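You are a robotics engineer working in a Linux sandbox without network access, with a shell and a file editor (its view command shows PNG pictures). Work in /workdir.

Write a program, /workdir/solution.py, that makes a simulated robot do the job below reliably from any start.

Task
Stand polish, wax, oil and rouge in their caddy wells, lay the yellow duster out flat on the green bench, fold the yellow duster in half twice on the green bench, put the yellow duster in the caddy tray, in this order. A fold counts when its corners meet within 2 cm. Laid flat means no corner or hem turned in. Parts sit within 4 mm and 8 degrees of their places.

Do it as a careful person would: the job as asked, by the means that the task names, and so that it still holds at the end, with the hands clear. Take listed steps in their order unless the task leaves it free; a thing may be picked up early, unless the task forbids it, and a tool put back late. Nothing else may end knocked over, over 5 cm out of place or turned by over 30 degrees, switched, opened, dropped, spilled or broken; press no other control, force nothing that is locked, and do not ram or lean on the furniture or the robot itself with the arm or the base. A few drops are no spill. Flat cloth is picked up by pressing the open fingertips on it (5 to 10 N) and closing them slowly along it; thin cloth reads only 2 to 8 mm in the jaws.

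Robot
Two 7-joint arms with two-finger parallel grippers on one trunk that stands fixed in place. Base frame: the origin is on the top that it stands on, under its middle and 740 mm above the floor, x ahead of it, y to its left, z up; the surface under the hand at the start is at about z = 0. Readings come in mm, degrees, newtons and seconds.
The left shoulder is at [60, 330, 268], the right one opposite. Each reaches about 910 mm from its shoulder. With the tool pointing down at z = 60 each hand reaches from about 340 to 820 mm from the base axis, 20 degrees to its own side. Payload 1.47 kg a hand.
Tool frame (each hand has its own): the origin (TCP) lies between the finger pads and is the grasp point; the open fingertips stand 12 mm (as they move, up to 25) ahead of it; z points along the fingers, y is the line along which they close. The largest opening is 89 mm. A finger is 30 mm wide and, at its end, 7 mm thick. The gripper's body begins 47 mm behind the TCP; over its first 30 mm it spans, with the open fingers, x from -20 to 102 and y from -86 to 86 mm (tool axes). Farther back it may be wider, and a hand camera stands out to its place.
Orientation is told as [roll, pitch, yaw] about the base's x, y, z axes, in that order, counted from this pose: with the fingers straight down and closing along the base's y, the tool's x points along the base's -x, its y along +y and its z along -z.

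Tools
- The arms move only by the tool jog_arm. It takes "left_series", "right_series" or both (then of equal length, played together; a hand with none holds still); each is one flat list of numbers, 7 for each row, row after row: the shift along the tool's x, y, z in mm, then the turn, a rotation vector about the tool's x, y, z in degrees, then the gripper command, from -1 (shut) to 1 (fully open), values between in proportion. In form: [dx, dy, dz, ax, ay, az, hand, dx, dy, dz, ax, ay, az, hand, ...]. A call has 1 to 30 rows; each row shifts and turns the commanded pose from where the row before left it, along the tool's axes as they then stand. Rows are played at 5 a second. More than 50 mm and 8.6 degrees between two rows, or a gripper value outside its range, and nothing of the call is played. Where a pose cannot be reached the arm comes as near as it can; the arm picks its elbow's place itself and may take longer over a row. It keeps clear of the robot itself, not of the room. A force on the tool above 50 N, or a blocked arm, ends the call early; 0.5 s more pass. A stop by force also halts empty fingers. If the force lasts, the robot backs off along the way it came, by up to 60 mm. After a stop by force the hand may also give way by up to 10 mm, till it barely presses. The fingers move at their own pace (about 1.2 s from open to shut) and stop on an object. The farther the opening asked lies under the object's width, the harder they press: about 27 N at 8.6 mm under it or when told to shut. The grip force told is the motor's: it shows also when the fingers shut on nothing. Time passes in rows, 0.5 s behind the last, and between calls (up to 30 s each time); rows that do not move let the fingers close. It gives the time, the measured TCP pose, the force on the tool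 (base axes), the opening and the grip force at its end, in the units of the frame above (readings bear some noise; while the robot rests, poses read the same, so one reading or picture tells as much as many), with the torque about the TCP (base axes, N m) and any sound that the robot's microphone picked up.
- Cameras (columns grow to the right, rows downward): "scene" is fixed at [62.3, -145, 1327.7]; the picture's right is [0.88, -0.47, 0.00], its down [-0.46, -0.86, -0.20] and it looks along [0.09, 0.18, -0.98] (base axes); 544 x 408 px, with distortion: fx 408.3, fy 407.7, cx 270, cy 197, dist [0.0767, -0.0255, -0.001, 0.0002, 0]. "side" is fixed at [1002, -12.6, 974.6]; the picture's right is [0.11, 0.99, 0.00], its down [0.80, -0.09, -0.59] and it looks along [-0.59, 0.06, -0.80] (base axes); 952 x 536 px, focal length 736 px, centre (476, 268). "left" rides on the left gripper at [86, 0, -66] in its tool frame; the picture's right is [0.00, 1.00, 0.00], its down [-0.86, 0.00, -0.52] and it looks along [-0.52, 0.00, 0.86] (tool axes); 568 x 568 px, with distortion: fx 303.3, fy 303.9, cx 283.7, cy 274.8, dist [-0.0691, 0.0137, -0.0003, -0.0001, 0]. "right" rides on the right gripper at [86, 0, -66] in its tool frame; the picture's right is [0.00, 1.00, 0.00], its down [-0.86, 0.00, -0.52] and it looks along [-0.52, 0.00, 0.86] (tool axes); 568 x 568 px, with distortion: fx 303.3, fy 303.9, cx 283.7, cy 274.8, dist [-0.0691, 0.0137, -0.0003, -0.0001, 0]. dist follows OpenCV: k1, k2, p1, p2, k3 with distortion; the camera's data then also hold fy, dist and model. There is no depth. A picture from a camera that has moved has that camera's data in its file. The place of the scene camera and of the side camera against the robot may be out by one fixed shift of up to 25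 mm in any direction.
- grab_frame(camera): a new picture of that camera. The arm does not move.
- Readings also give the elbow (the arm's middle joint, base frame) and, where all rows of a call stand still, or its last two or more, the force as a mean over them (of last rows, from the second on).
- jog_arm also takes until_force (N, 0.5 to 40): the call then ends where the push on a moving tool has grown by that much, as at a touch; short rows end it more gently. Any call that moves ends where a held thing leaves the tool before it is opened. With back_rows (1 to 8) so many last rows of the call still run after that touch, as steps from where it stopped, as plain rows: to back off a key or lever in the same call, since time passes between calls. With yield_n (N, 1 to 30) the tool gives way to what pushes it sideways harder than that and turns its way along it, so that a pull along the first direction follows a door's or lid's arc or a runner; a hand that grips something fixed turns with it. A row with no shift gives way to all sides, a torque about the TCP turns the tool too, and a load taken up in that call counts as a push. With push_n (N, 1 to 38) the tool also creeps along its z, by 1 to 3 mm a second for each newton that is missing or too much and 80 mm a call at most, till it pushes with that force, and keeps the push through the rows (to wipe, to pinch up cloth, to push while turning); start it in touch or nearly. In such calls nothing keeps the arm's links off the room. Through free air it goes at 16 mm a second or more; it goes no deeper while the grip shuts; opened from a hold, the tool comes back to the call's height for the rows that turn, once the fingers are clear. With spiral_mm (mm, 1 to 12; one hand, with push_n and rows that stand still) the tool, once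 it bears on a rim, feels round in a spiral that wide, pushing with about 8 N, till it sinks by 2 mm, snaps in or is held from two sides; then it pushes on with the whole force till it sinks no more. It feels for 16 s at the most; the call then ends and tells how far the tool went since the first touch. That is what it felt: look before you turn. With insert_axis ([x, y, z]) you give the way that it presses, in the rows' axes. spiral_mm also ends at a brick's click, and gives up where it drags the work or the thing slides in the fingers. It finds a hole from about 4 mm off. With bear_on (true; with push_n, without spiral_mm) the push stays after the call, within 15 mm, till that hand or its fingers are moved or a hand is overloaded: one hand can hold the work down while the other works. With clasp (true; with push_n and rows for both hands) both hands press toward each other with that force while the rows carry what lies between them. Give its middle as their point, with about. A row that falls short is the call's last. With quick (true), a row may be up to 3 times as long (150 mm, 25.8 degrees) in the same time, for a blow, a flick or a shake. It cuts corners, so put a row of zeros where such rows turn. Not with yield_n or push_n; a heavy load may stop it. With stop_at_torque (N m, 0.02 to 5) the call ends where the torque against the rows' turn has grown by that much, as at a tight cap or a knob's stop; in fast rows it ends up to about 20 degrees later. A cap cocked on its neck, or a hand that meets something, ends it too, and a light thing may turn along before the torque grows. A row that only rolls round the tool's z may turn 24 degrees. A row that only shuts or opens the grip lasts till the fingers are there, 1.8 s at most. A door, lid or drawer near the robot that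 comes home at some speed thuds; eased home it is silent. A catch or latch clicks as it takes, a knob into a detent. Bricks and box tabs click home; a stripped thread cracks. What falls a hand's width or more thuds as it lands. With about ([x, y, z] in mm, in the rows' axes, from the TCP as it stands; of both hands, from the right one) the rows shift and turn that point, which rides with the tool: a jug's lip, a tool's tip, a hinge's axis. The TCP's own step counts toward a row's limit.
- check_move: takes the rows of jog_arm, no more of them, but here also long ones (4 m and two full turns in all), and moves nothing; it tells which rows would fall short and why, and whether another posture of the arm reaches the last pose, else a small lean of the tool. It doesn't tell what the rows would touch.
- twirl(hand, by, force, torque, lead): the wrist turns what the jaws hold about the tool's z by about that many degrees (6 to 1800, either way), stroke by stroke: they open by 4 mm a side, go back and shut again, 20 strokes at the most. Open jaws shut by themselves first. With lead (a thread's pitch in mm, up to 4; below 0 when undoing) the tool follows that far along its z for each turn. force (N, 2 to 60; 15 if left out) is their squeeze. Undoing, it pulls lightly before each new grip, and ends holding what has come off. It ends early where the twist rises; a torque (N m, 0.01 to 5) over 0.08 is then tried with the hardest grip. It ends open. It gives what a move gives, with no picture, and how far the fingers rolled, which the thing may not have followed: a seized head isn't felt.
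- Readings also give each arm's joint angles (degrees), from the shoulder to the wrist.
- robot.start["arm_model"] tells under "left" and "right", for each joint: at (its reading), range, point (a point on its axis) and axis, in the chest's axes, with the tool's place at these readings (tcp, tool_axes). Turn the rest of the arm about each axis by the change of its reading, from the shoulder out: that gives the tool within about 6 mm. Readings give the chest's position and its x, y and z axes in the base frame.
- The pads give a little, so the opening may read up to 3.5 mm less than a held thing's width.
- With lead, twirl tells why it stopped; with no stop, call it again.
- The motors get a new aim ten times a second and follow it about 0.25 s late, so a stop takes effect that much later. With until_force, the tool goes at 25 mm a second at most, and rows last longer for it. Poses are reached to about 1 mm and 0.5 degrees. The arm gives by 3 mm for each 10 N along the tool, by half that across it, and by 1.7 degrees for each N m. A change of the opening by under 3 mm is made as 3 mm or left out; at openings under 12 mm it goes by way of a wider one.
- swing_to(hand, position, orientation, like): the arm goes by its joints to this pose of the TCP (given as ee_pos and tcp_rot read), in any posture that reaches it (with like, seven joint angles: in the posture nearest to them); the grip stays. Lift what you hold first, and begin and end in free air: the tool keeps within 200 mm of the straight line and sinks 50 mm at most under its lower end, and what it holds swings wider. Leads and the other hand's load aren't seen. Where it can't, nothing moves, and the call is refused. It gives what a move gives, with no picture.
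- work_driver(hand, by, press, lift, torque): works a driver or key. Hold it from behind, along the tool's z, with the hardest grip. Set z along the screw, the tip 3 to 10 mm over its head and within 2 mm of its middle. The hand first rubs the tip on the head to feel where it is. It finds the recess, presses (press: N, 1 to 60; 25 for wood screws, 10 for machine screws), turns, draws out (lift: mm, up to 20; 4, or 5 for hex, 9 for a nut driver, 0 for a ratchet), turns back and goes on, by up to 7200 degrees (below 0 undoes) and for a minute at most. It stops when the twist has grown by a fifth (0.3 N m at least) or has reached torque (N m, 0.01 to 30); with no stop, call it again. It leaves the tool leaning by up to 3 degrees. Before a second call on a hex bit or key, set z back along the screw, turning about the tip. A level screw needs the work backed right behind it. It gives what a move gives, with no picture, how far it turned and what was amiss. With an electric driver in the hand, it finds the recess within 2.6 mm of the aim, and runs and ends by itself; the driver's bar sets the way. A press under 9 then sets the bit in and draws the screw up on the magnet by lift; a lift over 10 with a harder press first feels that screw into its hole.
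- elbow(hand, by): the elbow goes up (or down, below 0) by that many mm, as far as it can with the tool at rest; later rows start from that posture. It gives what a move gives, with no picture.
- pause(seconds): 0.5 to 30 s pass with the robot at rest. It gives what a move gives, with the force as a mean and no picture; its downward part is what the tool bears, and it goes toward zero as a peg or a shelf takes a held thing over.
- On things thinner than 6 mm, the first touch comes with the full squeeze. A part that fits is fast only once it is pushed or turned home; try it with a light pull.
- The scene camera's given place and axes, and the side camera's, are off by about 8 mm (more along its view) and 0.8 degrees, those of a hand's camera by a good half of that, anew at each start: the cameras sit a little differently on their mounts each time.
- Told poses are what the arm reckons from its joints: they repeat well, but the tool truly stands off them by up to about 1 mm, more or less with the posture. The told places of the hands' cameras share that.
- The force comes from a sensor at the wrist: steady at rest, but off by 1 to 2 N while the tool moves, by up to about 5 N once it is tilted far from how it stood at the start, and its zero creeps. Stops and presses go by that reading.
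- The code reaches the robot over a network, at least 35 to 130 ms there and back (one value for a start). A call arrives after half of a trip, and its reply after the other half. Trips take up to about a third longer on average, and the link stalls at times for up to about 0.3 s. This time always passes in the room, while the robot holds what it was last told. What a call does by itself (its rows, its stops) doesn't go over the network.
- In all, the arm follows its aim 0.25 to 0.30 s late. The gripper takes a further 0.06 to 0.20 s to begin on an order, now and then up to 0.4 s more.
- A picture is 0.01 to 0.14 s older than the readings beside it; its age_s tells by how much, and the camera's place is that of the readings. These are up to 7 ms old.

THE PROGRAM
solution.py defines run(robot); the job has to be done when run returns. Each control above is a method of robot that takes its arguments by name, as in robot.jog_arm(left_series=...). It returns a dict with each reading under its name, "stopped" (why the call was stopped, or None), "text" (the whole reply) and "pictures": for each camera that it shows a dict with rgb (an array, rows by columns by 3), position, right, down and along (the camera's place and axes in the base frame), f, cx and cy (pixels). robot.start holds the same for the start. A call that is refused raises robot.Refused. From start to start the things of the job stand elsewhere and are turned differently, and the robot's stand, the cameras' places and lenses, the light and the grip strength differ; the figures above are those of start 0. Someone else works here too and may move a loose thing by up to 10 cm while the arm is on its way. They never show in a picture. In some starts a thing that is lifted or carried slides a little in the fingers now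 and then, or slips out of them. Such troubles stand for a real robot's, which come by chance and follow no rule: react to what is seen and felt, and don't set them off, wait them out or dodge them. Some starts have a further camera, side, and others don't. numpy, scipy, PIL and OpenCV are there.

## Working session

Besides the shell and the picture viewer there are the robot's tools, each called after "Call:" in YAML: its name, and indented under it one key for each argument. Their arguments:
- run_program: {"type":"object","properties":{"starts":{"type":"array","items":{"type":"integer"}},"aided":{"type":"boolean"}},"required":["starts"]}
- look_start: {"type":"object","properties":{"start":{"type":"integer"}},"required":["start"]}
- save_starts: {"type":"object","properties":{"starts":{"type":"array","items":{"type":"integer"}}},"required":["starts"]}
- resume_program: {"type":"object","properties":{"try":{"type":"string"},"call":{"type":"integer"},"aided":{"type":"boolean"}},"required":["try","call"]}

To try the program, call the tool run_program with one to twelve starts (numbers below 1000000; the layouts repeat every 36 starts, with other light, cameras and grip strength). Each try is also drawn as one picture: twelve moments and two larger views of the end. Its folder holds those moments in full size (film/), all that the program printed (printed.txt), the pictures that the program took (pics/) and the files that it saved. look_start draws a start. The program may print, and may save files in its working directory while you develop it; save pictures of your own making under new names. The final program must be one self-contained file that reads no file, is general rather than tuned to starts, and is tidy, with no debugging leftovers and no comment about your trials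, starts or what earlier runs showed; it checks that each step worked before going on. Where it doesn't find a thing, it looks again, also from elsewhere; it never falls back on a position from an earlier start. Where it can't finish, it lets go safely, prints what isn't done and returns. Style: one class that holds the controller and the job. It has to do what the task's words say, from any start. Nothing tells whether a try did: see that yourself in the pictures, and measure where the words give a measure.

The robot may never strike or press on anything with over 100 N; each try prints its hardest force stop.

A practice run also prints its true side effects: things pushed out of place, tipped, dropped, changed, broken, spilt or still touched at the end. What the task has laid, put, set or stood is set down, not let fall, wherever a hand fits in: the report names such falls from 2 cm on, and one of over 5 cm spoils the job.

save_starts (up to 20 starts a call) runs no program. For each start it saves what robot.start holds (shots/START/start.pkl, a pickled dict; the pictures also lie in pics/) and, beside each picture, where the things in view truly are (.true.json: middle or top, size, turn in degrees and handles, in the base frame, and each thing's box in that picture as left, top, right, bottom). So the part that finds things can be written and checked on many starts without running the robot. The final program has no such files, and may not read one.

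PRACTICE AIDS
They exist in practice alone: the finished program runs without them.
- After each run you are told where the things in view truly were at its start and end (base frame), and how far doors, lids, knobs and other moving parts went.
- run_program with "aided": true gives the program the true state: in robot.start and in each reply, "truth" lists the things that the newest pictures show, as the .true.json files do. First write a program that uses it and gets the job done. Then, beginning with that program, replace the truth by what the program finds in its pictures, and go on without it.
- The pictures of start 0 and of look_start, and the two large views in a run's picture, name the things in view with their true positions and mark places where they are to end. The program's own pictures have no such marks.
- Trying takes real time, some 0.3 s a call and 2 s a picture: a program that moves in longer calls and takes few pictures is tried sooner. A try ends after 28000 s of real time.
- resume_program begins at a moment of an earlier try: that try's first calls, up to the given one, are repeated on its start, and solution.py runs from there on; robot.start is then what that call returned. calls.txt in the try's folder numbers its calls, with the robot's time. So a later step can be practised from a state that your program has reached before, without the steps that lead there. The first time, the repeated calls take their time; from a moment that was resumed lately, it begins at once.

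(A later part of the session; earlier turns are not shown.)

```bash
cd /workdir; cat src/e_cloth.py | head -520
```

```text
    # ---------------------------------------------------------------- handling cloth

    def measure_bench(self):
        """Find the bench's far edge, the board's edge, and the place for the duster between them."""
        self.mark("bench")
        view = self.look_from([400, 20, 560], [400, -80, 0], 180)
        xs, ys = np.arange(280, 720), np.arange(-250, 260)
        colours = self.plan_view(view, xs, ys, 0)
        green = np.sign(colours[..., 1] - 1.22 * colours[..., 0]) * (self.yellowness(colours) < 0.3)
        self.brink = xs[0] + np.median(np.argmax(np.cumsum(green[:, :300], 0), 0))
        self.board_edge = ys[0] + np.median(np.argmax(np.cumsum(green[:240], 1), 1))
        self.spot = np.array([self.brink - 14, self.board_edge - 35]) - DUSTER / 2
        self.note("bench", self.brink, self.board_edge)

    def look_at_duster(self):
        """A picture from above and the duster's outline in it; it looks from elsewhere if need be."""
        x, y = self.spot
        for eye, target in (([x - 15, y + 100], [x - 15, y]), ([x, self.caddy[1] - 40], [x, self.caddy[1] - 40]),
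                            ([x - 60, y + 60], [x - 100, y - 200])):
            view = self.look_from([*eye, 560], [*target, 0], 180)
            ring = self.outline(view)
            if ring is not None and ring[:, 1].mean() < target[1] + 260:
                self.straighten("right")
                return view, ring
        self.rounds -= 15
        raise Hitch("the duster is nowhere to be seen")

    def floor_at(self, place):
        local = (place - self.caddy[:2]) @ rot([0, 0, self.caddy[2]])[:2, :2]
        return CADDY_FLOOR if np.all(np.abs(local) < CADDY_HALF) else 0.0

    def can_pinch(self, hand, place, yaw, width):
        point = np.array([*place, FINGERTIP + 2 + self.floor_at(place)])
        fingers = place + np.outer([-1, 1], across(toward(yaw))) * (width / 2 + 4)
        spread = 15 * abs(toward(yaw)[1]) + 6
        astride = fingers[:, 1].min() - spread < self.board_edge < fingers[:, 1].max() + spread
        return (self.can_reach(hand, point, tool(yaw)) and abs(self.roll_at(hand, point, tool(yaw))) < 165
                and fingers[:, 0].max() < self.brink - 2 and not astride
                and self.clearance(point, tool(yaw), width, self.obstacles(self.poses)) > 8)

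    def press(self, grips, width, push):
        """Press the fingertips on the cloth; grips are (place, yaw)."""
        floor = {hand: self.floor_at(place) for hand, (place, _) in grips.items()}
        self.move({hand: [(self.off_wall(hand, [*place, 130 + 3 * floor[hand]], tool(yaw)), tool(yaw), width)]
                   for hand, (place, yaw) in grips.items()})
        for hand in grips:
            self.straighten(hand)
        self.move({hand: [([*place, floor[hand] + 68],), ([*place, floor[hand] + 48],)] for hand, (place, _) in grips.items()})
        self.move({hand: [([*place, floor[hand] + fingertip(width) + 5],)] for hand, (place, _) in grips.items()}, step=4, until_force=6)
        self.move({hand: [(None, None, None, 3)] for hand in grips}, push_n=push)

    def pinch(self, grips, width):
        """Press the open fingertips on the cloth, shut them and lift a little."""
        self.press(grips, width, 9)
        if self.move({hand: [(None, None, 0, 6), (None, None, None, 3)] for hand in grips}, push_n=9):
            self.move({hand: [(None, None, 0, 5)] for hand in grips}, push_n=9)
        self.note("pinched", [(hand, self.pos(hand), self.force(hand), self.opening(hand)) for hand in grips])
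        self.check_hold(grips)
        self.move({hand: [(self.pos(hand) + 35 * UP,)] for hand in grips}, yield_n=30)
        self.note("lifted", [self.opening(hand) for hand in grips])
        self.check_hold(grips)

    def lift_off(self, hands):
        self.move({hand: [([*self.pos(hand)[:2], 90],)] for hand in hands}, yield_n=30)

    def check_hold(self, hands):
        for hand in hands:
            if not self.has_cloth(hand):
                raise Hitch(f"the {hand} hand has no proper hold of the duster")

    def let_go(self):
        """Set down whatever cloth the hands have, well on the bench, and take them up."""
        holding = [hand for hand in HANDS if self.has_cloth(hand)]
        self.grip.update({hand: 2.0 for hand in HANDS if self.grip[hand] == 0 and hand not in holding})
        if holding:
            middle = np.mean([self.pos(hand) for hand in holding], 0)
            shift = np.array([min(420 - middle[0], 0), 0, 0]) * (middle[2] > 80 or self.overboard)
            heights = [330] * self.overboard + [min(middle[2], 150)]
            self.move({hand: [(self.off_wall(hand, [*(self.pos(hand) + shift)[:2], z], self.ori(hand)),) for z in heights] for hand in holding})
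            self.move({hand: [([*self.pos(hand)[:2], FINGERTIP + 16],)] for hand in holding}, step=5, until_force=5)
        self.overboard = False
        self.grip.update({hand: max(self.grip[hand], 2.0) for hand in HANDS})
        self.move({hand: [(None, None, 50, 4)] for hand in HANDS}, yield_n=30)
        self.move({hand: [(self.off_wall(hand, [*self.pos(hand)[:2], max(self.pos(hand)[2], 170)], self.ori(hand)),)] for hand in HANDS},
                  yield_n=30)
        for hand in HANDS:
            self.untangle(hand)

    def carry(self, stages, twist, tilt=0, step=25.0):
        """Move the hands as the ends of a bar.

        A stage is (middle, heading from the right hand to the left, gap, lean toward +x, opening, rows);
        twist is each hand's yaw against the bar, and tilt swings its fingertips toward its camera.
        """
        paths = {hand: [] for hand in twist}
        for stage in stages:
            middle, angle, gap, lean, width, rows = (*stage, None, None, None)[:6]
            for hand in twist:
                point = middle + np.r_[toward(angle), 0] * SIDE_OF[hand] * gap / 2
                paths[hand].append((point, tool(angle + twist[hand], (lean or 0, 0)) @ rot([0, tilt, 0]), width, rows))
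        self.move(paths, step=step)

    def bar(self):
        span = self.pos("left") - self.pos("right")
        return (self.pos("left") + self.pos("right")) / 2, (heading(span) + 90) % 360 - 90, np.linalg.norm(span)

    def swing_bar(self, middle, angle, gap, twist):
        """Take the hands to another place and heading without their coming nearer to each other."""
        start, turn, _ = self.bar()
        stages = []
        for share in np.linspace(0, 1, 2 + int(abs(angle - turn) // 20))[1:]:
            point, now = start + share * (middle - start), turn + share * (angle - turn)
            for hand in HANDS:
                end = point + np.r_[toward(now), 0] * SIDE_OF[hand] * gap / 2
                point += self.off_wall(hand, end, tool(now + twist[hand])) - end
            stages.append((point, now, gap))
        self.carry(stages, twist, step=35)

    # ---------------------------------------------------------------- laying it flat

    @staticmethod
    def corner_grip(ring, tip, partner, width, least=14):
        """The place nearest to a tip where both fingers, closing across the line to the partner, stand on cloth."""
        along, contour = unit(partner - tip), ring.astype(np.float32)

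        def cost(offset):
            fingers = tip + offset[0] * along + np.outer(offset[1] + np.array([-1, 1]) * (width / 2 + 3), across(along))
            depth = min(cv2.pointPolygonTest(contour, tuple(map(float, finger)), True) for finger in fingers)
            return offset[0] + 0.7 * abs(offset[1]) + 3 * max(4 - depth, 0)

        ahead, aside = min(((ahead, aside) for ahead in range(least, 58, 4) for aside in range(-42, 43, 2)), key=cost)
        return tip + ahead * along + aside * across(along)

    def twist_for(self, places, width):
        """Yaws against the bar with which both hands can pinch at these places and swing it level, or None."""
        span = places["left"] - places["right"]
        angle = (heading(span) + 90) % 360 - 90
        for twists, least in (((180, 0), 150), ((0, 0), 190), ((180, 180), 190), ((0, 180), 270)):
            twist = dict(zip(HANDS, twists))
            rolls = [[self.roll_at(hand, np.array([*place, 100]), tool(turn + twist[hand]))
                      for place, turn in ((places[hand], angle), (self.spot + [0, 150 * SIDE_OF[hand]], 90))] for hand in HANDS]
            if np.linalg.norm(span) > least and np.abs(np.diff(rolls)).max() < 160 and all(
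                    self.can_pinch(hand, places[hand], angle + twist[hand], width) for hand in HANDS):
                return twist
        return None

    def best_pair(self, ring, tips, tried, width):
        """Where to pinch the two tips most likely to be the ends of one hem, and the twist; or None."""
        pairs = []
        for left in tips:
            for right in tips:
                span = left["place"] - right["place"]
                chord, slant = np.linalg.norm(span), abs((heading(span) + 90) % 360 - 180)
                if chord < 185 or slant > (105 if chord > 280 and span[0] > 0 else 72):
                    continue
                steps = (left["index"] - right["index"]) % len(ring)
                way = 2.0 * min(steps, len(ring) - steps)
                straight = np.exp(-(((way - chord) / 30) ** 2))
                stale = sum(np.linalg.norm(tip["place"] - place) < 60 for tip in (left, right) for place in tried)
                worth = (left["odds"] + right["odds"] + straight * (0.5 + 1.5 * np.exp(-(((way - DUSTER) / 12) ** 2)))
                         - 0.9 * (chord > DUSTER + 20) - 0.3 * stale - 0.002 * slant + self.rng.uniform(0, 0.2))
                pairs.append((worth, left["place"], right["place"]))
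        self.note("tips", [(t["place"], round(t["odds"], 2)) for t in tips])
        for worth, left, right in sorted(pairs, key=lambda pair: -pair[0]):
            places = {"left": self.corner_grip(ring, left, right, width), "right": self.corner_grip(ring, right, left, width)}
            twist = self.twist_for(places, width)
            if twist:
                self.note("pair", worth, places, twist, "width", width)
                return places, twist
        return None

    def draw_out(self, ring, tips):
        """Hang the duster from one place and trail it across the bench."""
        x, y = self.spot
        grips = [(tip["place"] + unit(sum(tip["edges"])) * (BITE / 2 + 4), heading(sum(tip["edges"])) % 180 + 90)
                 for tip in sorted(tips, key=lambda tip: -tip["odds"] - self.rng.uniform(0, 0.3))]
        grips += [(point + unit(ring.mean(0) - point) * 40, yaw) for point in self.rng.permutation(ring)[:30] for yaw in (180, 90, 270)]
        hands = HANDS[::-1] if ring[:, 1].mean() < self.board_edge - 50 else HANDS
        hand, place, yaw = next(((hand, *grip) for grip in grips for hand in hands if self.can_pinch(hand, *grip, BITE)), (None,) * 3)
        if hand is None:
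            raise Hitch("no part of the duster can be reached")
        self.note("draw out", hand, place)
        self.move({other: [self.park(other)] for other in HANDS if other != hand})
        self.pinch({hand: (place, yaw)}, BITE)
        start, end = ([x - 20, -300], [x - 20, y + 140]) if hand == "right" else ([x - 20, y + 160], [x - 20, y - 120])
        self.go(hand, (self.off_wall(hand, [*place, 200], tool(yaw)),), ([*start, 470], tool(180)), step=35)
        self.check_hold([hand])
        self.go(hand, ([*np.add(start, end) / 2, 200],), ([*end, FINGERTIP + 10],), (None, None, BITE + 10, 4), ([*end, 150],), step=25)

    def hang_taut(self, places, twist, width):
        """Pinch the duster at both places, lift it and stretch it; returns the gap between the hands."""
        angle = heading(places["left"] - places["right"])
        self.pinch({hand: (places[hand], angle + twist[hand]) for hand in HANDS}, width)
        self.swing_bar(np.array([self.spot[0] - 30, self.spot[1], 370]), 90, max(self.bar()[2] - 10, 150), twist)
        self.check_hold(HANDS)
        gap = self.bar()[2]
        self.move({hand: [(self.pos(hand) + [0, SIDE_OF[hand] * max(380 - gap, 2) / 2, 0],)] for hand in HANDS}, step=5, until_force=2.5)
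        self.check_hold(HANDS)
        return self.bar()[2] - 6

    def lay_outward(self, gap, twist, length=None):
        """Trail the hanging duster away from the robot; returns where the hands let go.

        Given the length that it had, they go on toward the bench's edge, beyond which the pinched rim
        falls open, as far as leaves enough on the bench to hold the rest.
        """
        y, end = max(self.spot[1], gap / 2 - 252), self.brink - 80
        start = self.spot[0] - 185
        self.carry([([start, y, 350], 90, gap, -35), ([start, y, 345], 90, gap, -35, None, 4), ([start + 105, y, 290], 90, gap, -15),
                    ([end - 70, y, 75], 90, gap, 15), ([end, y, 38], 90, gap, 15)], twist)
        self.check_hold(HANDS)
        seen = None
        if length:
            self.mark("trail")
            seen = self.hem_to_brink(self.picture("scene"), y)
            end += np.clip(max(seen, length) - SAFE_LENGTH, 0, 100)
            self.carry([([end, y, 38], 90, gap, 15)], twist)
        self.note("stretched", gap, "over", bool(length), [self.opening(h) for h in HANDS], "length", length, "seen", seen, "end", end - self.brink)
        self.carry([([end + 18, y, 40], 90, gap, 15, 36, 4), ([end + 18, y, 40], 90, gap, 15, None, 2),
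                    ([end + 30, y, 80], 90, gap, 15), ([end, y, 150], 90, gap, 15)], twist)
        return [np.array([end + 15, y + side * (gap / 2 + 15)]) for side in (1, -1)]

    def by_hem(self, ring, width, last):
        """Lift a duster that lies roughly square by its near or its left hem and lay it anew; returns which, or None.

        What is turned in falls out if it hangs free, so the fuller hem is taken, and rather not the same twice.
        """
        corners, _, wavy = self.quadrangle(ring)
        if wavy > 50 or self.cover(ring) < 0.45:
            return None
        corners = np.roll(corners, -np.argmax((corners + np.roll(corners, -1, 0))[:, 1]), 0)
        blunt = np.linalg.norm(ring[:, None] - corners, axis=2).min(0)
        hems = {"left": [0, 1], "near": [1, 2]}
        length = {name: np.linalg.norm(np.subtract(*corners[ends])) for name, ends in hems.items()}
        worth = {name: length[name] - 2 * blunt[ends].sum() - 25 * last[-2:].count(name) + self.rng.uniform(0, 15) for name, ends in hems.items()}
        name = max(hems, key=worth.get)
        places = {hand: self.corner_grip(ring, *corners[hems[name]][::SIDE_OF[hand]], width, 44 if length[name] > 270 else 14) for hand in HANDS}
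        twist = self.twist_for(places, width)
        if not twist:
            return None
        self.note("pair", name, places, twist, "width", width, length, worth)
        gap = self.hang_taut(places, twist, width)
        sides = np.linalg.norm(corners - np.roll(corners, -1, 0), axis=1)
        self.lay_outward(gap, twist, sides[hems[name][1] % 2::2].min() if gap < 330 else None)
< truncated lines 245-261 >
...          self.can_pinch(hand, at[hand], 180, 14) for hand in HANDS for at in (places, ends)):
            return None
        self.note("haul", places, shift)
        self.press({hand: (places[hand], 180) for hand in HANDS}, 14, 5)
        self.move({hand: [([*ends[hand], self.pos(hand)[2]],), (None, None, None, 2)] for hand in HANDS}, step=12, push_n=5)
        self.persist(self.lift_off, HANDS)
        return shift

    @staticmethod
    def cover(ring):
        return cv2.contourArea(ring.astype(np.float32)) / DUSTER**2

    def lies_flat(self, view, ring):
        corners, blunt, wavy = self.quadrangle(ring)
        sides, rough = np.linalg.norm(corners - np.roll(corners, 1, 0), axis=1), self.roughness(view, ring, 1.5)
        self.note("flat?", corners, sides, "blunt", blunt, "wavy", wavy, "cover", 100 * self.cover(ring), "rough", rough)
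        on_bench = np.all(ring.max(0) < [self.brink + 6, self.board_edge + 2])
        return on_bench and self.cover(ring) > 1 and max(DUSTER - 4 - sides.min(), blunt - 10.5, wavy - 12, rough - 7.5) < self.leeway() / 4

    def leeway(self):
        """How much more is put up with as the tries run out."""
        return np.interp(self.rounds, (8, 35), (25, 0))

    def spread(self):
        """Lay the duster out flat; returns its outline."""
        tried, hems, covers = [], [], []
        while self.rounds > 0:
            self.rounds -= 1
            try:
                self.mark("look")
                view, ring = self.look_at_duster()
                for _ in range(2):
                    shift = self.haul_in(ring)
                    if shift is None:
                        break
                    tried = [place + shift for place in tried]
                    self.mark("hauled")
                    view, ring = self.look_at_duster()
                if self.lies_flat(view, ring):
                    return ring
                covers.append(self.cover(ring))
                stuck = len(covers) > 5 and max(covers[-5:]) < min(max(covers[:-5]) + 0.04, 0.75)
                width = self.rng.choice([BITE, BITE + 8])
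                hems.append(None if stuck else self.by_hem(ring, width, hems))
                if hems[-1]:
                    continue
                tips = self.tips(view, ring)
                pair = None if stuck or ring[:, 1].mean() > self.board_edge else self.best_pair(ring, tips, tried, width)
                if pair:
                    tried += pair[0].values()
                    tried = 2 * self.lay_outward(self.hang_taut(*pair, width), pair[1])
                else:
                    tried, covers = [], []
                    self.draw_out(ring, tips)
            except Hitch as hitch:
                self.note("HITCH", hitch)
                self.persist(self.let_go)
        raise Hitch("the duster would not lie flat")

    # ---------------------------------------------------------------- folding it

    @staticmethod
    def midline(corners, direction):
        """Ends of the outline's middle line that runs most nearly along direction: (left, right)."""
        middles = (corners + np.roll(corners, -1, 0)) / 2
        k = np.argmax((middles - np.roll(middles, 2, 0)) @ direction)
        return middles[k], middles[k - 2]

    def lay_folded(self, y, gap, twist, hang, tilt=0):
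        """Let down beyond the bench's edge what hangs so far below the hands, draw it in and let go.

        The edge strokes the layers together, where landing end on would turn their hems under.
        """
        out, end = self.brink + 26, self.brink - hang - 7
        self.check_hold(twist)
        self.overboard = True
        self.carry([([out, y, hang + 22], 90, gap, 16), ([out, y, hang + 22], 90, gap, 16, None, 4)], twist, tilt)
        self.snap("side", "hung")
        self.carry([([out, y, 80], 90, gap, 18), ([out - 60, y, 55], 90, gap, 18), ([end, y, 38], 90, gap, 20)], twist, tilt)
        self.check_hold(twist)
        self.overboard = False
        self.carry([([end - 10, y, 40], 90, gap, 20, 40, 4), ([end - 10, y, 40], 90, gap, 20, None, 2),
                    ([end - 10, y, 75], 90, gap, 20), ([end - 10, y, 130], 90, gap, 20)], twist, tilt)
        return np.array([end + 0.4 * hang, y])

    def ring_at(self, place, height, distance):
        """A picture of the folded duster from above, and its outline."""
        view = self.look_from([place[0] - 20, place[1], height + distance], [*place, height], 180)
        ring = self.outline(view, height)
        if ring is None:
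            raise Hitch("the duster is not where it was laid")
        return view, ring

    def check_fold(self, place, folds, floor=0.0):
        """Look at the folded duster; returns its corners if its layers lie on one another."""
        view, ring = self.ring_at(place, floor + 4 * folds, (440, 330)[folds - 1])
        (corners, blunt, wavy), rough = self.quadrangle(ring), self.roughness(view, ring, floor + 4 * folds)
        excess = np.sort(np.linalg.norm(corners - np.roll(corners, 1, 0), axis=1)) - DUSTER / np.array([2, 2, folds, folds])
        self.note("folded", corners, "excess", excess, "blunt", blunt, "wavy", wavy, "rough", rough)
        self.untidy = max(-5 - excess.min(), excess.max() - (14, 11)[folds - 1], blunt - 13, wavy - 11, rough - (8, 20)[folds - 1])
        if self.untidy > self.leeway():
            raise Hitch("the duster's corners do not meet")
        return corners

    def fold_once(self, corners):
        """Lift the duster by its middle line, so that its halves hang together, and lay it down."""
        ends = self.midline(corners, toward(90))
        line, twist = unit(ends[0] - ends[1]), {"left": 180, "right": 0}
        self.pinch({hand: (end - SIDE_OF[hand] * 14 * line, heading(line) + twist[hand]) for hand, end in zip(HANDS, ends)}, 52)
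        middle, angle, gap = self.bar()
        self.carry([([*middle[:2], 200], angle, gap)], twist)
        place = self.lay_folded(self.spot[1], gap, twist, 178)
        self.mark("fold1")
        return self.check_fold(place, 1)

    def turn_strip(self, corners):
        """Turn the strip to the left and slide it until one end reaches over the bench's edge; returns its near corners."""
        goal, twist = np.array([self.brink + OVERHANG - DUSTER / 2, self.board_edge - 115]), dict.fromkeys(HANDS, 0)
        near, far = self.midline(corners, toward(90))
        for _ in range(3):
            line = unit(near - far)
            middle, angle = near - DUSTER / 2 * line, heading(line) % 360
            if abs(angle - 180) < 3 and np.all(np.abs(middle - goal) < [6, 20]):
                return sorted(corners, key=lambda corner: corner[0])[:2]
            self.press({hand: (middle + (12 + 105 * SIDE_OF[hand]) * line, angle) for hand in HANDS}, 80, 6)
            turns = np.linspace(angle, 180, 2 + int(abs(180 - angle) // 8))[1:]
            centres = np.linspace(middle, [goal[0] - 25, middle[1]], len(turns) + 1)[1:] if len(turns) > 3 else [middle] * len(turns)
            self.move({hand: [([*(centre + (12 + 105 * SIDE_OF[hand]) * toward(turn)), self.pos(hand)[2]], tool(turn))
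                              for centre, turn in (*zip(centres, turns), (goal, 180), (goal, 180))] for hand in HANDS}, step=11, push_n=6)
            self.persist(self.lift_off, HANDS)
            self.move({"right": [([480, -300, 200],)], "left": [([*self.pos("left")[:2], 200],)]})
            self.mark("turned")
            corners, blunt, wavy = self.quadrangle(self.ring_at(goal, 4, 440)[1])
            near, far = self.midline(corners, toward(180))
            self.note("turned", corners, blunt, wavy)
        raise Hitch("the folded duster would not slide to the bench's edge")

    @staticmethod
    def sideways(hand, roll, tilt=63):
        """The tool pointing toward the other hand's side; roll turns its jaws over toward the robot."""
        return rot([0, 0, -15 * SIDE_OF[hand]]) @ tool(180 - SIDE_OF[hand] * roll, (0, -SIDE_OF[hand] * tilt))

    def take_corners(self, edges):
        """Take overhanging corners by their faces, the lower finger coming up from beneath; edges are their y."""
        def at(hand, out, inset, height, width, roll):
            """The pose by the lower fingertip."""
            side, axes = SIDE_OF[hand], self.sideways(hand, roll)
            return [self.brink + out, edges[hand] - side * inset, height] + axes @ [0, side * width / 2, -fingertip(width)], axes, width

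        self.move({hand: [at(hand, 30, -30, 110, OPEN, 0), at(hand, 34, -14, 20, OPEN, -20)] for hand in edges})
        for hand in edges:
            self.straighten(hand)
        scoop = (34, -14, -60, OPEN, -20), (20, 40, -60, OPEN, -20), (22, 40, -30, 70, -20), (26, 36, 3, 40, 0)
        if self.move({hand: [at(hand, *stage) for stage in scoop] for hand in edges}, step=10, until_force=12):
            self.move({hand: [(self.pos(hand) + [30, 30 * SIDE_OF[hand], 0],)] for hand in edges}, step=10, yield_n=10)
            raise Hitch("a hand met something at the bench's edge")
        self.snap("left", "under")
        self.move({hand: [(*at(hand, 26, 36, 3, 0, 0), 5), (None, None, None, 3)] for hand in edges})
        self.note("pinched", [(hand, self.pos(hand), self.force(hand), self.opening(hand)) for hand in edges])
        self.snap("left", "clamped")
        self.check_hold(edges)

    def fold_again(self, corners):
        """Take the strip's far corners and lay them on its near ones."""
        near = dict(zip(HANDS, sorted(self.turn_strip(corners), key=lambda corner: -corner[1])))
        line = -across(unit(near["left"] - near["right"]))
        self.take_corners({hand: (near[hand] + DUSTER * line)[1] for hand in HANDS})
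        drop, short, narrow, low = self.f2()
        paths = {hand: [] for hand in HANDS}
        for hand, path in paths.items():
            start = self.pos(hand) + FINGERTIP * self.ori(hand)[:, 2]
            flap = (start[:2] - near[hand]) @ line - DUSTER / 2
            for share in np.arange(1, 11) / 10:
                axes = self.sideways(hand, np.interp(share, (0, 0.4, 0.7), (0, 85, 108)), np.interp(share, (0.1, 0.8), (63, 35)))
                back, height, inward = (np.interp(share, (0, 0.5, 1), values) for values in
                                        ((0, flap, 2 * flap - short), (0, flap - drop[hand == "right"], low), (1, 5, narrow[hand == "right"])))
                tip = start - np.r_[back * line + SIDE_OF[hand] * inward * across(line), -height]
                path.append((tip - FINGERTIP * axes[:, 2], axes))
        self.move({hand: path[:5] for hand, path in paths.items()}, step=18)
        self.snap("side", "over")
        self.move({hand: path[5:] for hand, path in paths.items()}, step=18)
        self.check_hold(HANDS)
        self.snap("side", "laid")
        self.snap("left", "laid")
        self.grip.update(dict.fromkeys(HANDS, 2.0))
        self.move({hand: [(self.pos(hand) + [-0.8 * out, 0.6 * SIDE_OF[hand] * out, up], self.sideways(hand, roll, 35), 24, rows)
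                          for out, up, roll, rows in ((8, 0, 108, 4), (8, 0, 108, 2), (32, 14, 100, 4), (45, 60, 90, 3), (30, 170, 60, 4))] for hand in HANDS})
        self.mark("fold2")
        return self.check_fold(np.mean(list(near.values()), 0) + DUSTER / 4 * line, 2)

    # ---------------------------------------------------------------- putting it in the tray

    def slide_out(self, corners):
        """Turn the folded duster and slide it until its loose hems reach over the bench's edge; returns y of its four corners."""
        middle = corners.mean(0)
        diagonal = corners[np.argmax(corners @ toward(135))] - middle
        half = np.linalg.norm(diagonal) / np.sqrt(2)
        self.press({"left": (middle, 135 + heading(diagonal))}, 80, 6)
        goal = np.array([self.brink + OVERHANG - half, self.board_edge - 150, self.pos("left")[2]])
        self.go("left", ([middle[0] + 40, *goal[1:]], tool(180), None, 14), (goal, None, None, 10), (None, None, None, 2), push_n=6)
        self.persist(self.lift_off, ["left"])
        self.snap("left", "slid")
        return goal[1] + half

    def stow(self, corners):
        """Take the folded duster by its four corners and lay it in the tray."""
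        self.persist(self.survey)
        self.take_corners({"left": self.slide_out(corners)})
        way, middle = toward(311 + self.caddy[2]), self.on_caddy(self.caddy, TRAY)[:2]
        tilt = rot([0, 28, 0])

        def at(x, y, height, lean):
            """The pose by the fingertips over the tray, with the duster's diagonal hanging from them."""
            axes = tool(heading(way) + 90, -lean * way) @ tilt
            return self.on_caddy(self.caddy, TRAY + [x, y], CADDY_FLOOR + height) - FINGERTIP * axes[:, 2], axes

        point = self.pos("left")
        self.go("left", (point + [-10, -10, 50],), ([*(point[:2] - 80), 260], tool(110) @ tilt), (point * [0, 1, 0] + [500, 0, 310], tool(80) @ tilt),
                at(-55, 55, 275, 0), at(-78, 64, 250, 0), (None, None, None, 3), step=25)
        self.snap("side", "hung")
        self.snap("left", "hung")
        self.go("left", at(-100, 83, 222, 5), at(-95, 78, 199, 8), at(-26, 8, 102, 15), at(34, -55, 18, 22), step=15)
        self.check_hold(["left"])
        self.snap("left", "laid")
        point = self.pos("left")
        self.grip["left"] = 2.0
        self.go("left", (point + [*(10 * way), 3], None, 28, 4), (None, None, None, 2), (point + [*(25 * way), 40],), (point + [*(35 * way), 120],), step=15)
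        self.mark("stowed")
        corners = self.check_fold(middle, 2, CADDY_FLOOR)
        if np.any(np.abs((corners - middle) @ rot([0, 0, self.caddy[2]])[:2, :2]) > TRAY_HALF + 4):
            raise Hitch("the duster is not within the tray")

    # ---------------------------------------------------------------- the job

    def see_to_duster(self):
        """Spread, fold and stow the duster, beginning anew whenever a step comes out badly."""
        self.persist(self.measure_bench)
        while True:
            corners = self.quadrangle(self.spread())[0]
            self.note("FLAT")
            try:
                return self.stow(self.fold_again(self.fold_once(corners)))
            except Hitch as hitch:
                self.note("CYCLE HITCH", hitch)
                self.persist(self.let_go)

    def work(self):
        """Do the job; returns what is left undone."""
        undone = []
        try:
            self.persist(self.fill_wells)
            self.see_to_duster()
            if self.untidy > 0:
                undone.append("the duster is in the tray, but its corners may not meet")
        except Hitch as hitch:
            undone.append(f"the duster is not folded in the tray: {hitch}")
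        try:
            self.persist(self.let_go)
            poses = self.persist(self.find_parts, PARTS)
            undone += [f"the {name} is not in its well" for name in PARTS if not self.in_well(name, poses.get(name))]
```

```bash
cd /workdir; sed -n 243,263p src/e_cloth.py; sed -n 519,530p src/e_cloth.py; echo -----; cat src/f_run.py src/dev.py src/xb.py src/xs.py src/xr.py src/x8.py src/xo.py
```

```text
        sides = np.linalg.norm(corners - np.roll(corners, -1, 0), axis=1)
        self.lay_outward(gap, twist, sides[hems[name][1] % 2::2].min() if gap < 330 else None)
        return name

    def haul_in(self, ring):
        """Slide a duster that reaches over the bench's edge or the board to its place; returns the shift, or None."""
        if np.sum(ring[:, 0] > self.brink - 2) < 5 and (ring[:, 1].max() < self.board_edge - 4 or self.cover(ring) < 0.6):
            return None
        if ring[:, 1].min() > self.board_edge - 280:
            return None
        places = {hand: np.array([ring[np.abs(ring[:, 1] - y) < 15, 0].min() + 25, y])
                  for hand, y in (("left", min(ring[:, 1].max(), self.board_edge) - 48), ("right", ring[:, 1].min() + 48))}
        middle, span = (places["left"] + places["right"]) / 2, places["left"] - places["right"]
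        shift = self.spot - [DUSTER / 2 - 25, 0] - [middle[0], (ring[:, 1].min() + ring[:, 1].max()) / 2]
        shift = np.clip(shift, [max(-140, 232 - ring[:, 0].min()), -60], [0, 60])
        turn = rot([0, 0, np.clip(90 - heading(span), -15, 15)])[:2, :2]
        ends = {hand: middle + shift + turn @ (places[hand] - middle) for hand in HANDS}
        if span[1] < 180 or np.linalg.norm(shift) < 8 or not all(
                self.can_pinch(hand, at[hand], 180, 14) for hand in HANDS for at in (places, ends)):
            return None
        self.note("haul", places, shift)
            poses = self.persist(self.find_parts, PARTS)
            undone += [f"the {name} is not in its well" for name in PARTS if not self.in_well(name, poses.get(name))]
            self.move({hand: [self.park(hand)] for hand in HANDS})
        except Hitch as hitch:
            undone.append(f"the parts could not be checked: {hitch}")
        return undone
-----


def run(robot):
    undone = CaddyJob(robot).work()
    print("Not done: " + "; ".join(undone) if undone else "The job is done.")


import time, pickle, json
class Dev(CaddyJob):
    def __init__(self, robot):
        super().__init__(robot); self.n = 0; self.t0 = time.time(); self.tag = ""
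        for h in HANDS:
            o = self.opening(h); self.grip[h] = OPEN if o > 80 else 0 if o < 15 else o
    def call(self, name, **kw):
        r = super().call(name, **kw); self.n += 1
        if name == "grab_frame":
            cam = kw["camera"]; d = dict(r["pictures"][cam])
            d.update(tag=self.tag, cam=cam, truth=r.get("truth"), n=self.n, mount=self.mount, caddy=self.caddy, spot=self.spot, now={k: v for k, v in self.now.items() if k.startswith(("left", "right"))})
            d["rgb"] = cv2.imencode(".png", d["rgb"][..., ::-1])[1].tobytes()
            pickle.dump(d, open("p%03d_%s_%s.pkl" % (self.n, cam, self.tag), "wb"))
        elif name != "check_move":
            print(self.n, r["t"], name, r["stopped"], *[(self.now[h + "_ee_pos"], self.now[h + "_joint angles"], self.now[h + "_elbow"], self.now[h + "_opening"], self.now[h + "_wrist_force"]) for h in HANDS], file=open("moves.txt", "a"))
            for h in HANDS:
                if r[h + "_elbow"][0] < -100: self.note("ELBOW", h, r[h + "_elbow"], self.pos(h))
        return r
    def note(self, *a):
        f = lambda x: np.round(x, 1).tolist() if isinstance(x, (np.ndarray, float, np.floating)) else [f(y) for y in x] if isinstance(x, (list, tuple)) else {k: f(v) for k, v in x.items()} if isinstance(x, dict) else x
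        print("[%d %.0fs %.0fr]" % (self.n, self.now["t"], time.time() - self.t0), *[f(x) for x in a], file=open("log.txt", "a"))
    def mark(self, tag): self.tag = tag
    def tr(self, name):
        for t in self.now.get("truth") or []:
            if name in t["name"]: return t
    def snap(self, cam, tag):
        self.tag = tag
        try: self.call("grab_frame", camera=cam)
        except Hitch: return
        t = self.tr("duster")
        if t: self.note("snap", tag, np.array(t["own_corners"]).astype(int), t["top_z"], t["lies_open"])
FULL = dict(polish='brass polish bottle', wax='wax tin', oil='small oil bottle', rouge='red rouge bar')
class TimeUp(Exception): pass
class X(Dev):
    limit = 2100
    def mark(self, tag):
        self.tag = tag
        if tag == "look" and time.time() - self.t0 > self.limit: raise TimeUp
    def picture(self, camera="left"):
        v = Dev.picture(self, camera); key = self.tag.split("_")[0]
        if key in FULL:
            t = self.tr(FULL[key])
            if t: self.note("PART", self.tag, t["centre"], t["yaw"], t["tilt"])
        elif key not in ("survey", "obl") and self.tr("duster"):
            t = self.tr("duster"); c = np.array(t["own_corners"])
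            self.note("TRUE", self.tag, c.astype(int), t["top_z"], 100 * t["lies_open"], "max", np.linalg.norm(c - c[:, None], axis=2).max())
        return v
    def f2(self):
        v = self.v["f2"]; v = v if isinstance(v, tuple) else v.pop(0) if self.v.get("seq") else v[self.rng.integers(len(v))]
        self.note("F2", v); return v
    def check_fold(self, place, folds, floor=0.0):
        tag = self.tag
        if folds == 2:
            self.tag = "obl_" + tag; c = np.add(place, [84, -84] if floor else [-80, 80])
            try: self.look_from([c[0] + 60, c[1] + 20, floor + 175], [*c, floor], 180)
            except Hitch as e: self.note("obl", e)
            self.tag = tag
        try: return Dev.check_fold(self, place, folds, floor)
        except Hitch as e:
            t = self.tr("duster"); c = np.array(t["own_corners"]) if t else None
            if folds == 2 and not floor and t and np.linalg.norm(c - c[:, None], axis=2).max() < 36 and hasattr(self, "last"):
                self.note("HITCH", "ignored", e); return self.last
            raise
    def quadrangle(self, ring):
        r = Dev.quadrangle(ring); self.last = r[0]; return r
STATES = {(58.3, -2.4, -3.3, 546): ('fold1', [-4.64, 4.22, 5.01, -0.04, 0.07, 0.44], [399.9, 350.7, -0.0], [418.0, -81.0], [568.0, -81.0, 7.0]), (69.3, -2.6, -13.9, 722): ('fold1', [4.4, 1.64, -1.05, -0.2, -0.06, 0.36], [400.8, 349.9, 0.1], [418.0, -81.0], [568.0, -84.0, 2.0]), (158.1, 15.4, -110.5, 765): ('fold2', [4.4, 1.64, -1.05, -0.2, -0.06, 0.36], [400.8, 349.9, 0.1], [418.0, -81.0], [596.0, 6.0, -5.0]), (59.6, -2.7, -4.4, 764): ('fold1', [-3.49, 3.2, 9.9, 0.2, 0.24, 0.24], [388.1, 341.1, 2.3], [416.0, -81.0], [567.0, -78.0, 2.0]), (70.8, -5.3, -18.2, 804): ('fold2', [-3.49, 3.2, 9.9, 0.2, 0.24, 0.24], [388.1, 341.1, 2.3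], [416.0, -81.0], [561.0, 60.0, 2.0]), (63.8, -2.1, -8.2, 430): ('fold1', [3.02, 0.11, 17.03, 0.3, -0.28, 0.84], [399.9, 350.8, -0.2], [417.0, -82.0], [568.0, -83.0, 2.0]), (87.1, -5.9, -34.2, 474): ('fold2', [3.02, 0.11, 17.03, 0.3, -0.28, 0.84], [399.9, 350.8, -0.2], [417.0, -82.0], [552.0, 77.0, 2.0]), (56.3, 5.9, 2.1, 632): ('fold1', [-2.69, -2.56, 0.36, 0.28, 0.25, 0.5], [401.2, 300.4, 0.1], [419.0, -132.0], [570.0, -132.0, 2.0]), (94.4, 3.7, -39.8, 684): ('fold2', [-2.69, -2.56, 0.36, 0.28, 0.25, 0.5], [401.2, 300.4, 0.1], [419.0, -132.0], [597.0, -44.0, -2.0]), (63.3, -1.9, -8.1, 577): ('fold1', [-0.76, 2.03, 3.36, -0.1, -0.17, -0.09], [390.6, 340.2, -0.4], [417.0, -82.0], [567.0, -81.0, 4.0]), (57.0, -2.8, -1.9, 983): ('fold1', [-5.51, -0.04, -0.32, 0.01, -0.33, -0.35], [401.0, 373.1, 3.0], [418.0, -80.0], [568.0, -83.0, 2.0]), (78.1, -5.4, -25.7, 1025): ('fold2', [-5.51, -0.04, -0.32, 0.01, -0.33, -0.35], [401.0, 373.1, 3.0], [418.0, -80.0], [564.0, 63.0, 5.0]), (54.5, -1.9, 0.5, 526): ('fold1', [5.58, -5.81, -4.34, -0.49, 0.66, -0.27], [401.8, 350.3, -0.2], [419.0, -82.0], [568.0, -79.0, 2.0]), (75.1, -4.9, -22.9, 569): ('fold2', [5.58, -5.81, -4.34, -0.49, 0.66, -0.27], [401.8, 350.3, -0.2], [419.0, -82.0], [566.0, 57.0, 3.0]), (56.9, 5.7, 1.5, 653): ('fold1', [1.41, -3.3, 1.98, -0.33, -0.2, 0.36], [399.2, 301.1, -0.1], [417.0, -131.0], [566.0, -136.0, 5.0]), (99.4, 3.2, -44.5, 696): ('fold2', [1.41, -3.3, 1.98, -0.33, -0.2, 0.36], [399.2, 301.1, -0.1], [417.0, -131.0], [590.0, -40.0, 10.0]), (69.3, -2.6, -13.7, 783): ('fold1', [0.66, 7.92, 0.14, -0.03, 0.38, -0.03], [401.2, 348.4, 0.5], [418.0, -80.0], [565.0, -78.0, 3.0]), (156.6, 16.4, -109.2, 50): ('fold2', [3.02, 0.11, 17.03, 0.3, -0.28, 0.84], [399.9, 350.8, -0.2], [417.0, -82.0], [578.0, 4.0, 2.0]), (175.4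, 8.9, -125.7, 43): ('fold2', [3.02, 0.11, 17.03, 0.3, -0.28, 0.84], [399.9, 350.8, -0.2], [417.0, -82.0], [553.0, 63.0, 2.0]), (-3.3, -11.0, 49.7, 35): ('fold2', [3.02, 0.11, 17.03, 0.3, -0.28, 0.84], [399.9, 350.8, -0.2], [417.0, -82.0], [563.0, 78.0, 6.0]), (-2.5, -10.5, 49.0, 32): ('fold2', [3.02, 0.11, 17.03, 0.3, -0.28, 0.84], [399.9, 350.8, -0.2], [417.0, -82.0], [540.0, 40.0, 10.0]), (157.7, 16.6, -110.1, 43): ('fold2', [3.02, 0.11, 17.03, 0.3, -0.28, 0.84], [399.9, 350.8, -0.2], [417.0, -82.0], [569.0, 64.0, 3.0]), (170.7, 10.2, -121.2, 43): ('fold2', [3.02, 0.11, 17.03, 0.3, -0.28, 0.84], [399.9, 350.8, -0.2], [417.0, -82.0], [553.0, 68.0, 2.0]), (156.8, 16.4, -109.3, 43): ('fold2', [3.02, 0.11, 17.03, 0.3, -0.28, 0.84], [399.9, 350.8, -0.2], [417.0, -82.0], [555.0, 64.0, 2.0])}
def run(robot):
    import os
    j = X(robot); j.rng = rng = np.random.default_rng(int.from_bytes(os.urandom(4), "little"))
    key = min(STATES, key=lambda k: abs(k[3] - robot.start["t"]) + np.abs(np.subtract(k[:3], robot.start["left_joint angles"][:3])).sum())
    tag, mount, caddy, spot, _ = STATES[key]
    j.mount, j.caddy, j.spot = map(np.array, (mount, caddy, spot)); j.brink, j.board_edge = j.spot + [179, 200]; j.splay = 0
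    j.v = dict(f2=(105, 0, 35, 10), stop=0)
    try:
        q = open("/workdir/exp/queue.txt").read().splitlines(); j.v.update(eval("dict(%s)" % q[0])); open("/workdir/exp/queue.txt", "w").write("\n".join(q[1:]))
    except Exception as e: j.note("no queue", e)
    j.note("VARIANT", j.v)
    view = j.develop(dict(robot.start["pictures"]["left"], opening=88))
    corners = j.quadrangle(j.outline(view, 4 if tag == "fold1" else 8))[0]
    try:
        corners = getattr(j, j.v.get("mode", "fold_again"))(corners) if tag == "fold1" else corners
        if not j.v["stop"]: j.stow(corners); j.note("STOWED")
    except Hitch as e: j.note("CYCLE HITCH", e)
def run(robot):
    j = X(robot); j.rng = rng = np.random.default_rng(int(robot.start["pictures"]["left"]["rgb"].sum())); j.limit = 3000
    j.v = dict(f2=[(57, 10, 12), (60, 10, 12), (60, 10, 12), (63, 10, 12)], ov=41, cl=(27, 40, 50), dr=(15, 28))
    try: j.note("MISSING", j.persist(j.fill_wells))
    except Hitch as e: j.note("FAILED", e)
    try:
        while True:
            j.rounds = 70
            try: j.see_to_duster(); j.note("STOWED")
            except Hitch as e: j.note("FAILED", e); break
    except TimeUp: pass
def run(robot):
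    j = X(robot); j.splay = 0; j.grip = dict(left=0, right=0)
    twist = {'left': 180, 'right': 0}; middle, angle, gap = j.bar(); end, y = middle[0], middle[1]
    j.snap("scene", "a")
    j.carry([([end + 18, y, 40], 90, gap, 15, 36, 4)], twist); j.snap("scene", "b")
    j.carry([([end + 18, y, 40], 90, gap, 15, None, 2)], twist); j.snap("scene", "c")
    j.carry([([end + 30, y, 80], 90, gap, 15)], twist); j.snap("scene", "d")
    j.carry([([end, y, 150], 90, gap, 15)], twist); j.snap("scene", "e"); j.call("pause", seconds=2); j.snap("scene", "f")
```

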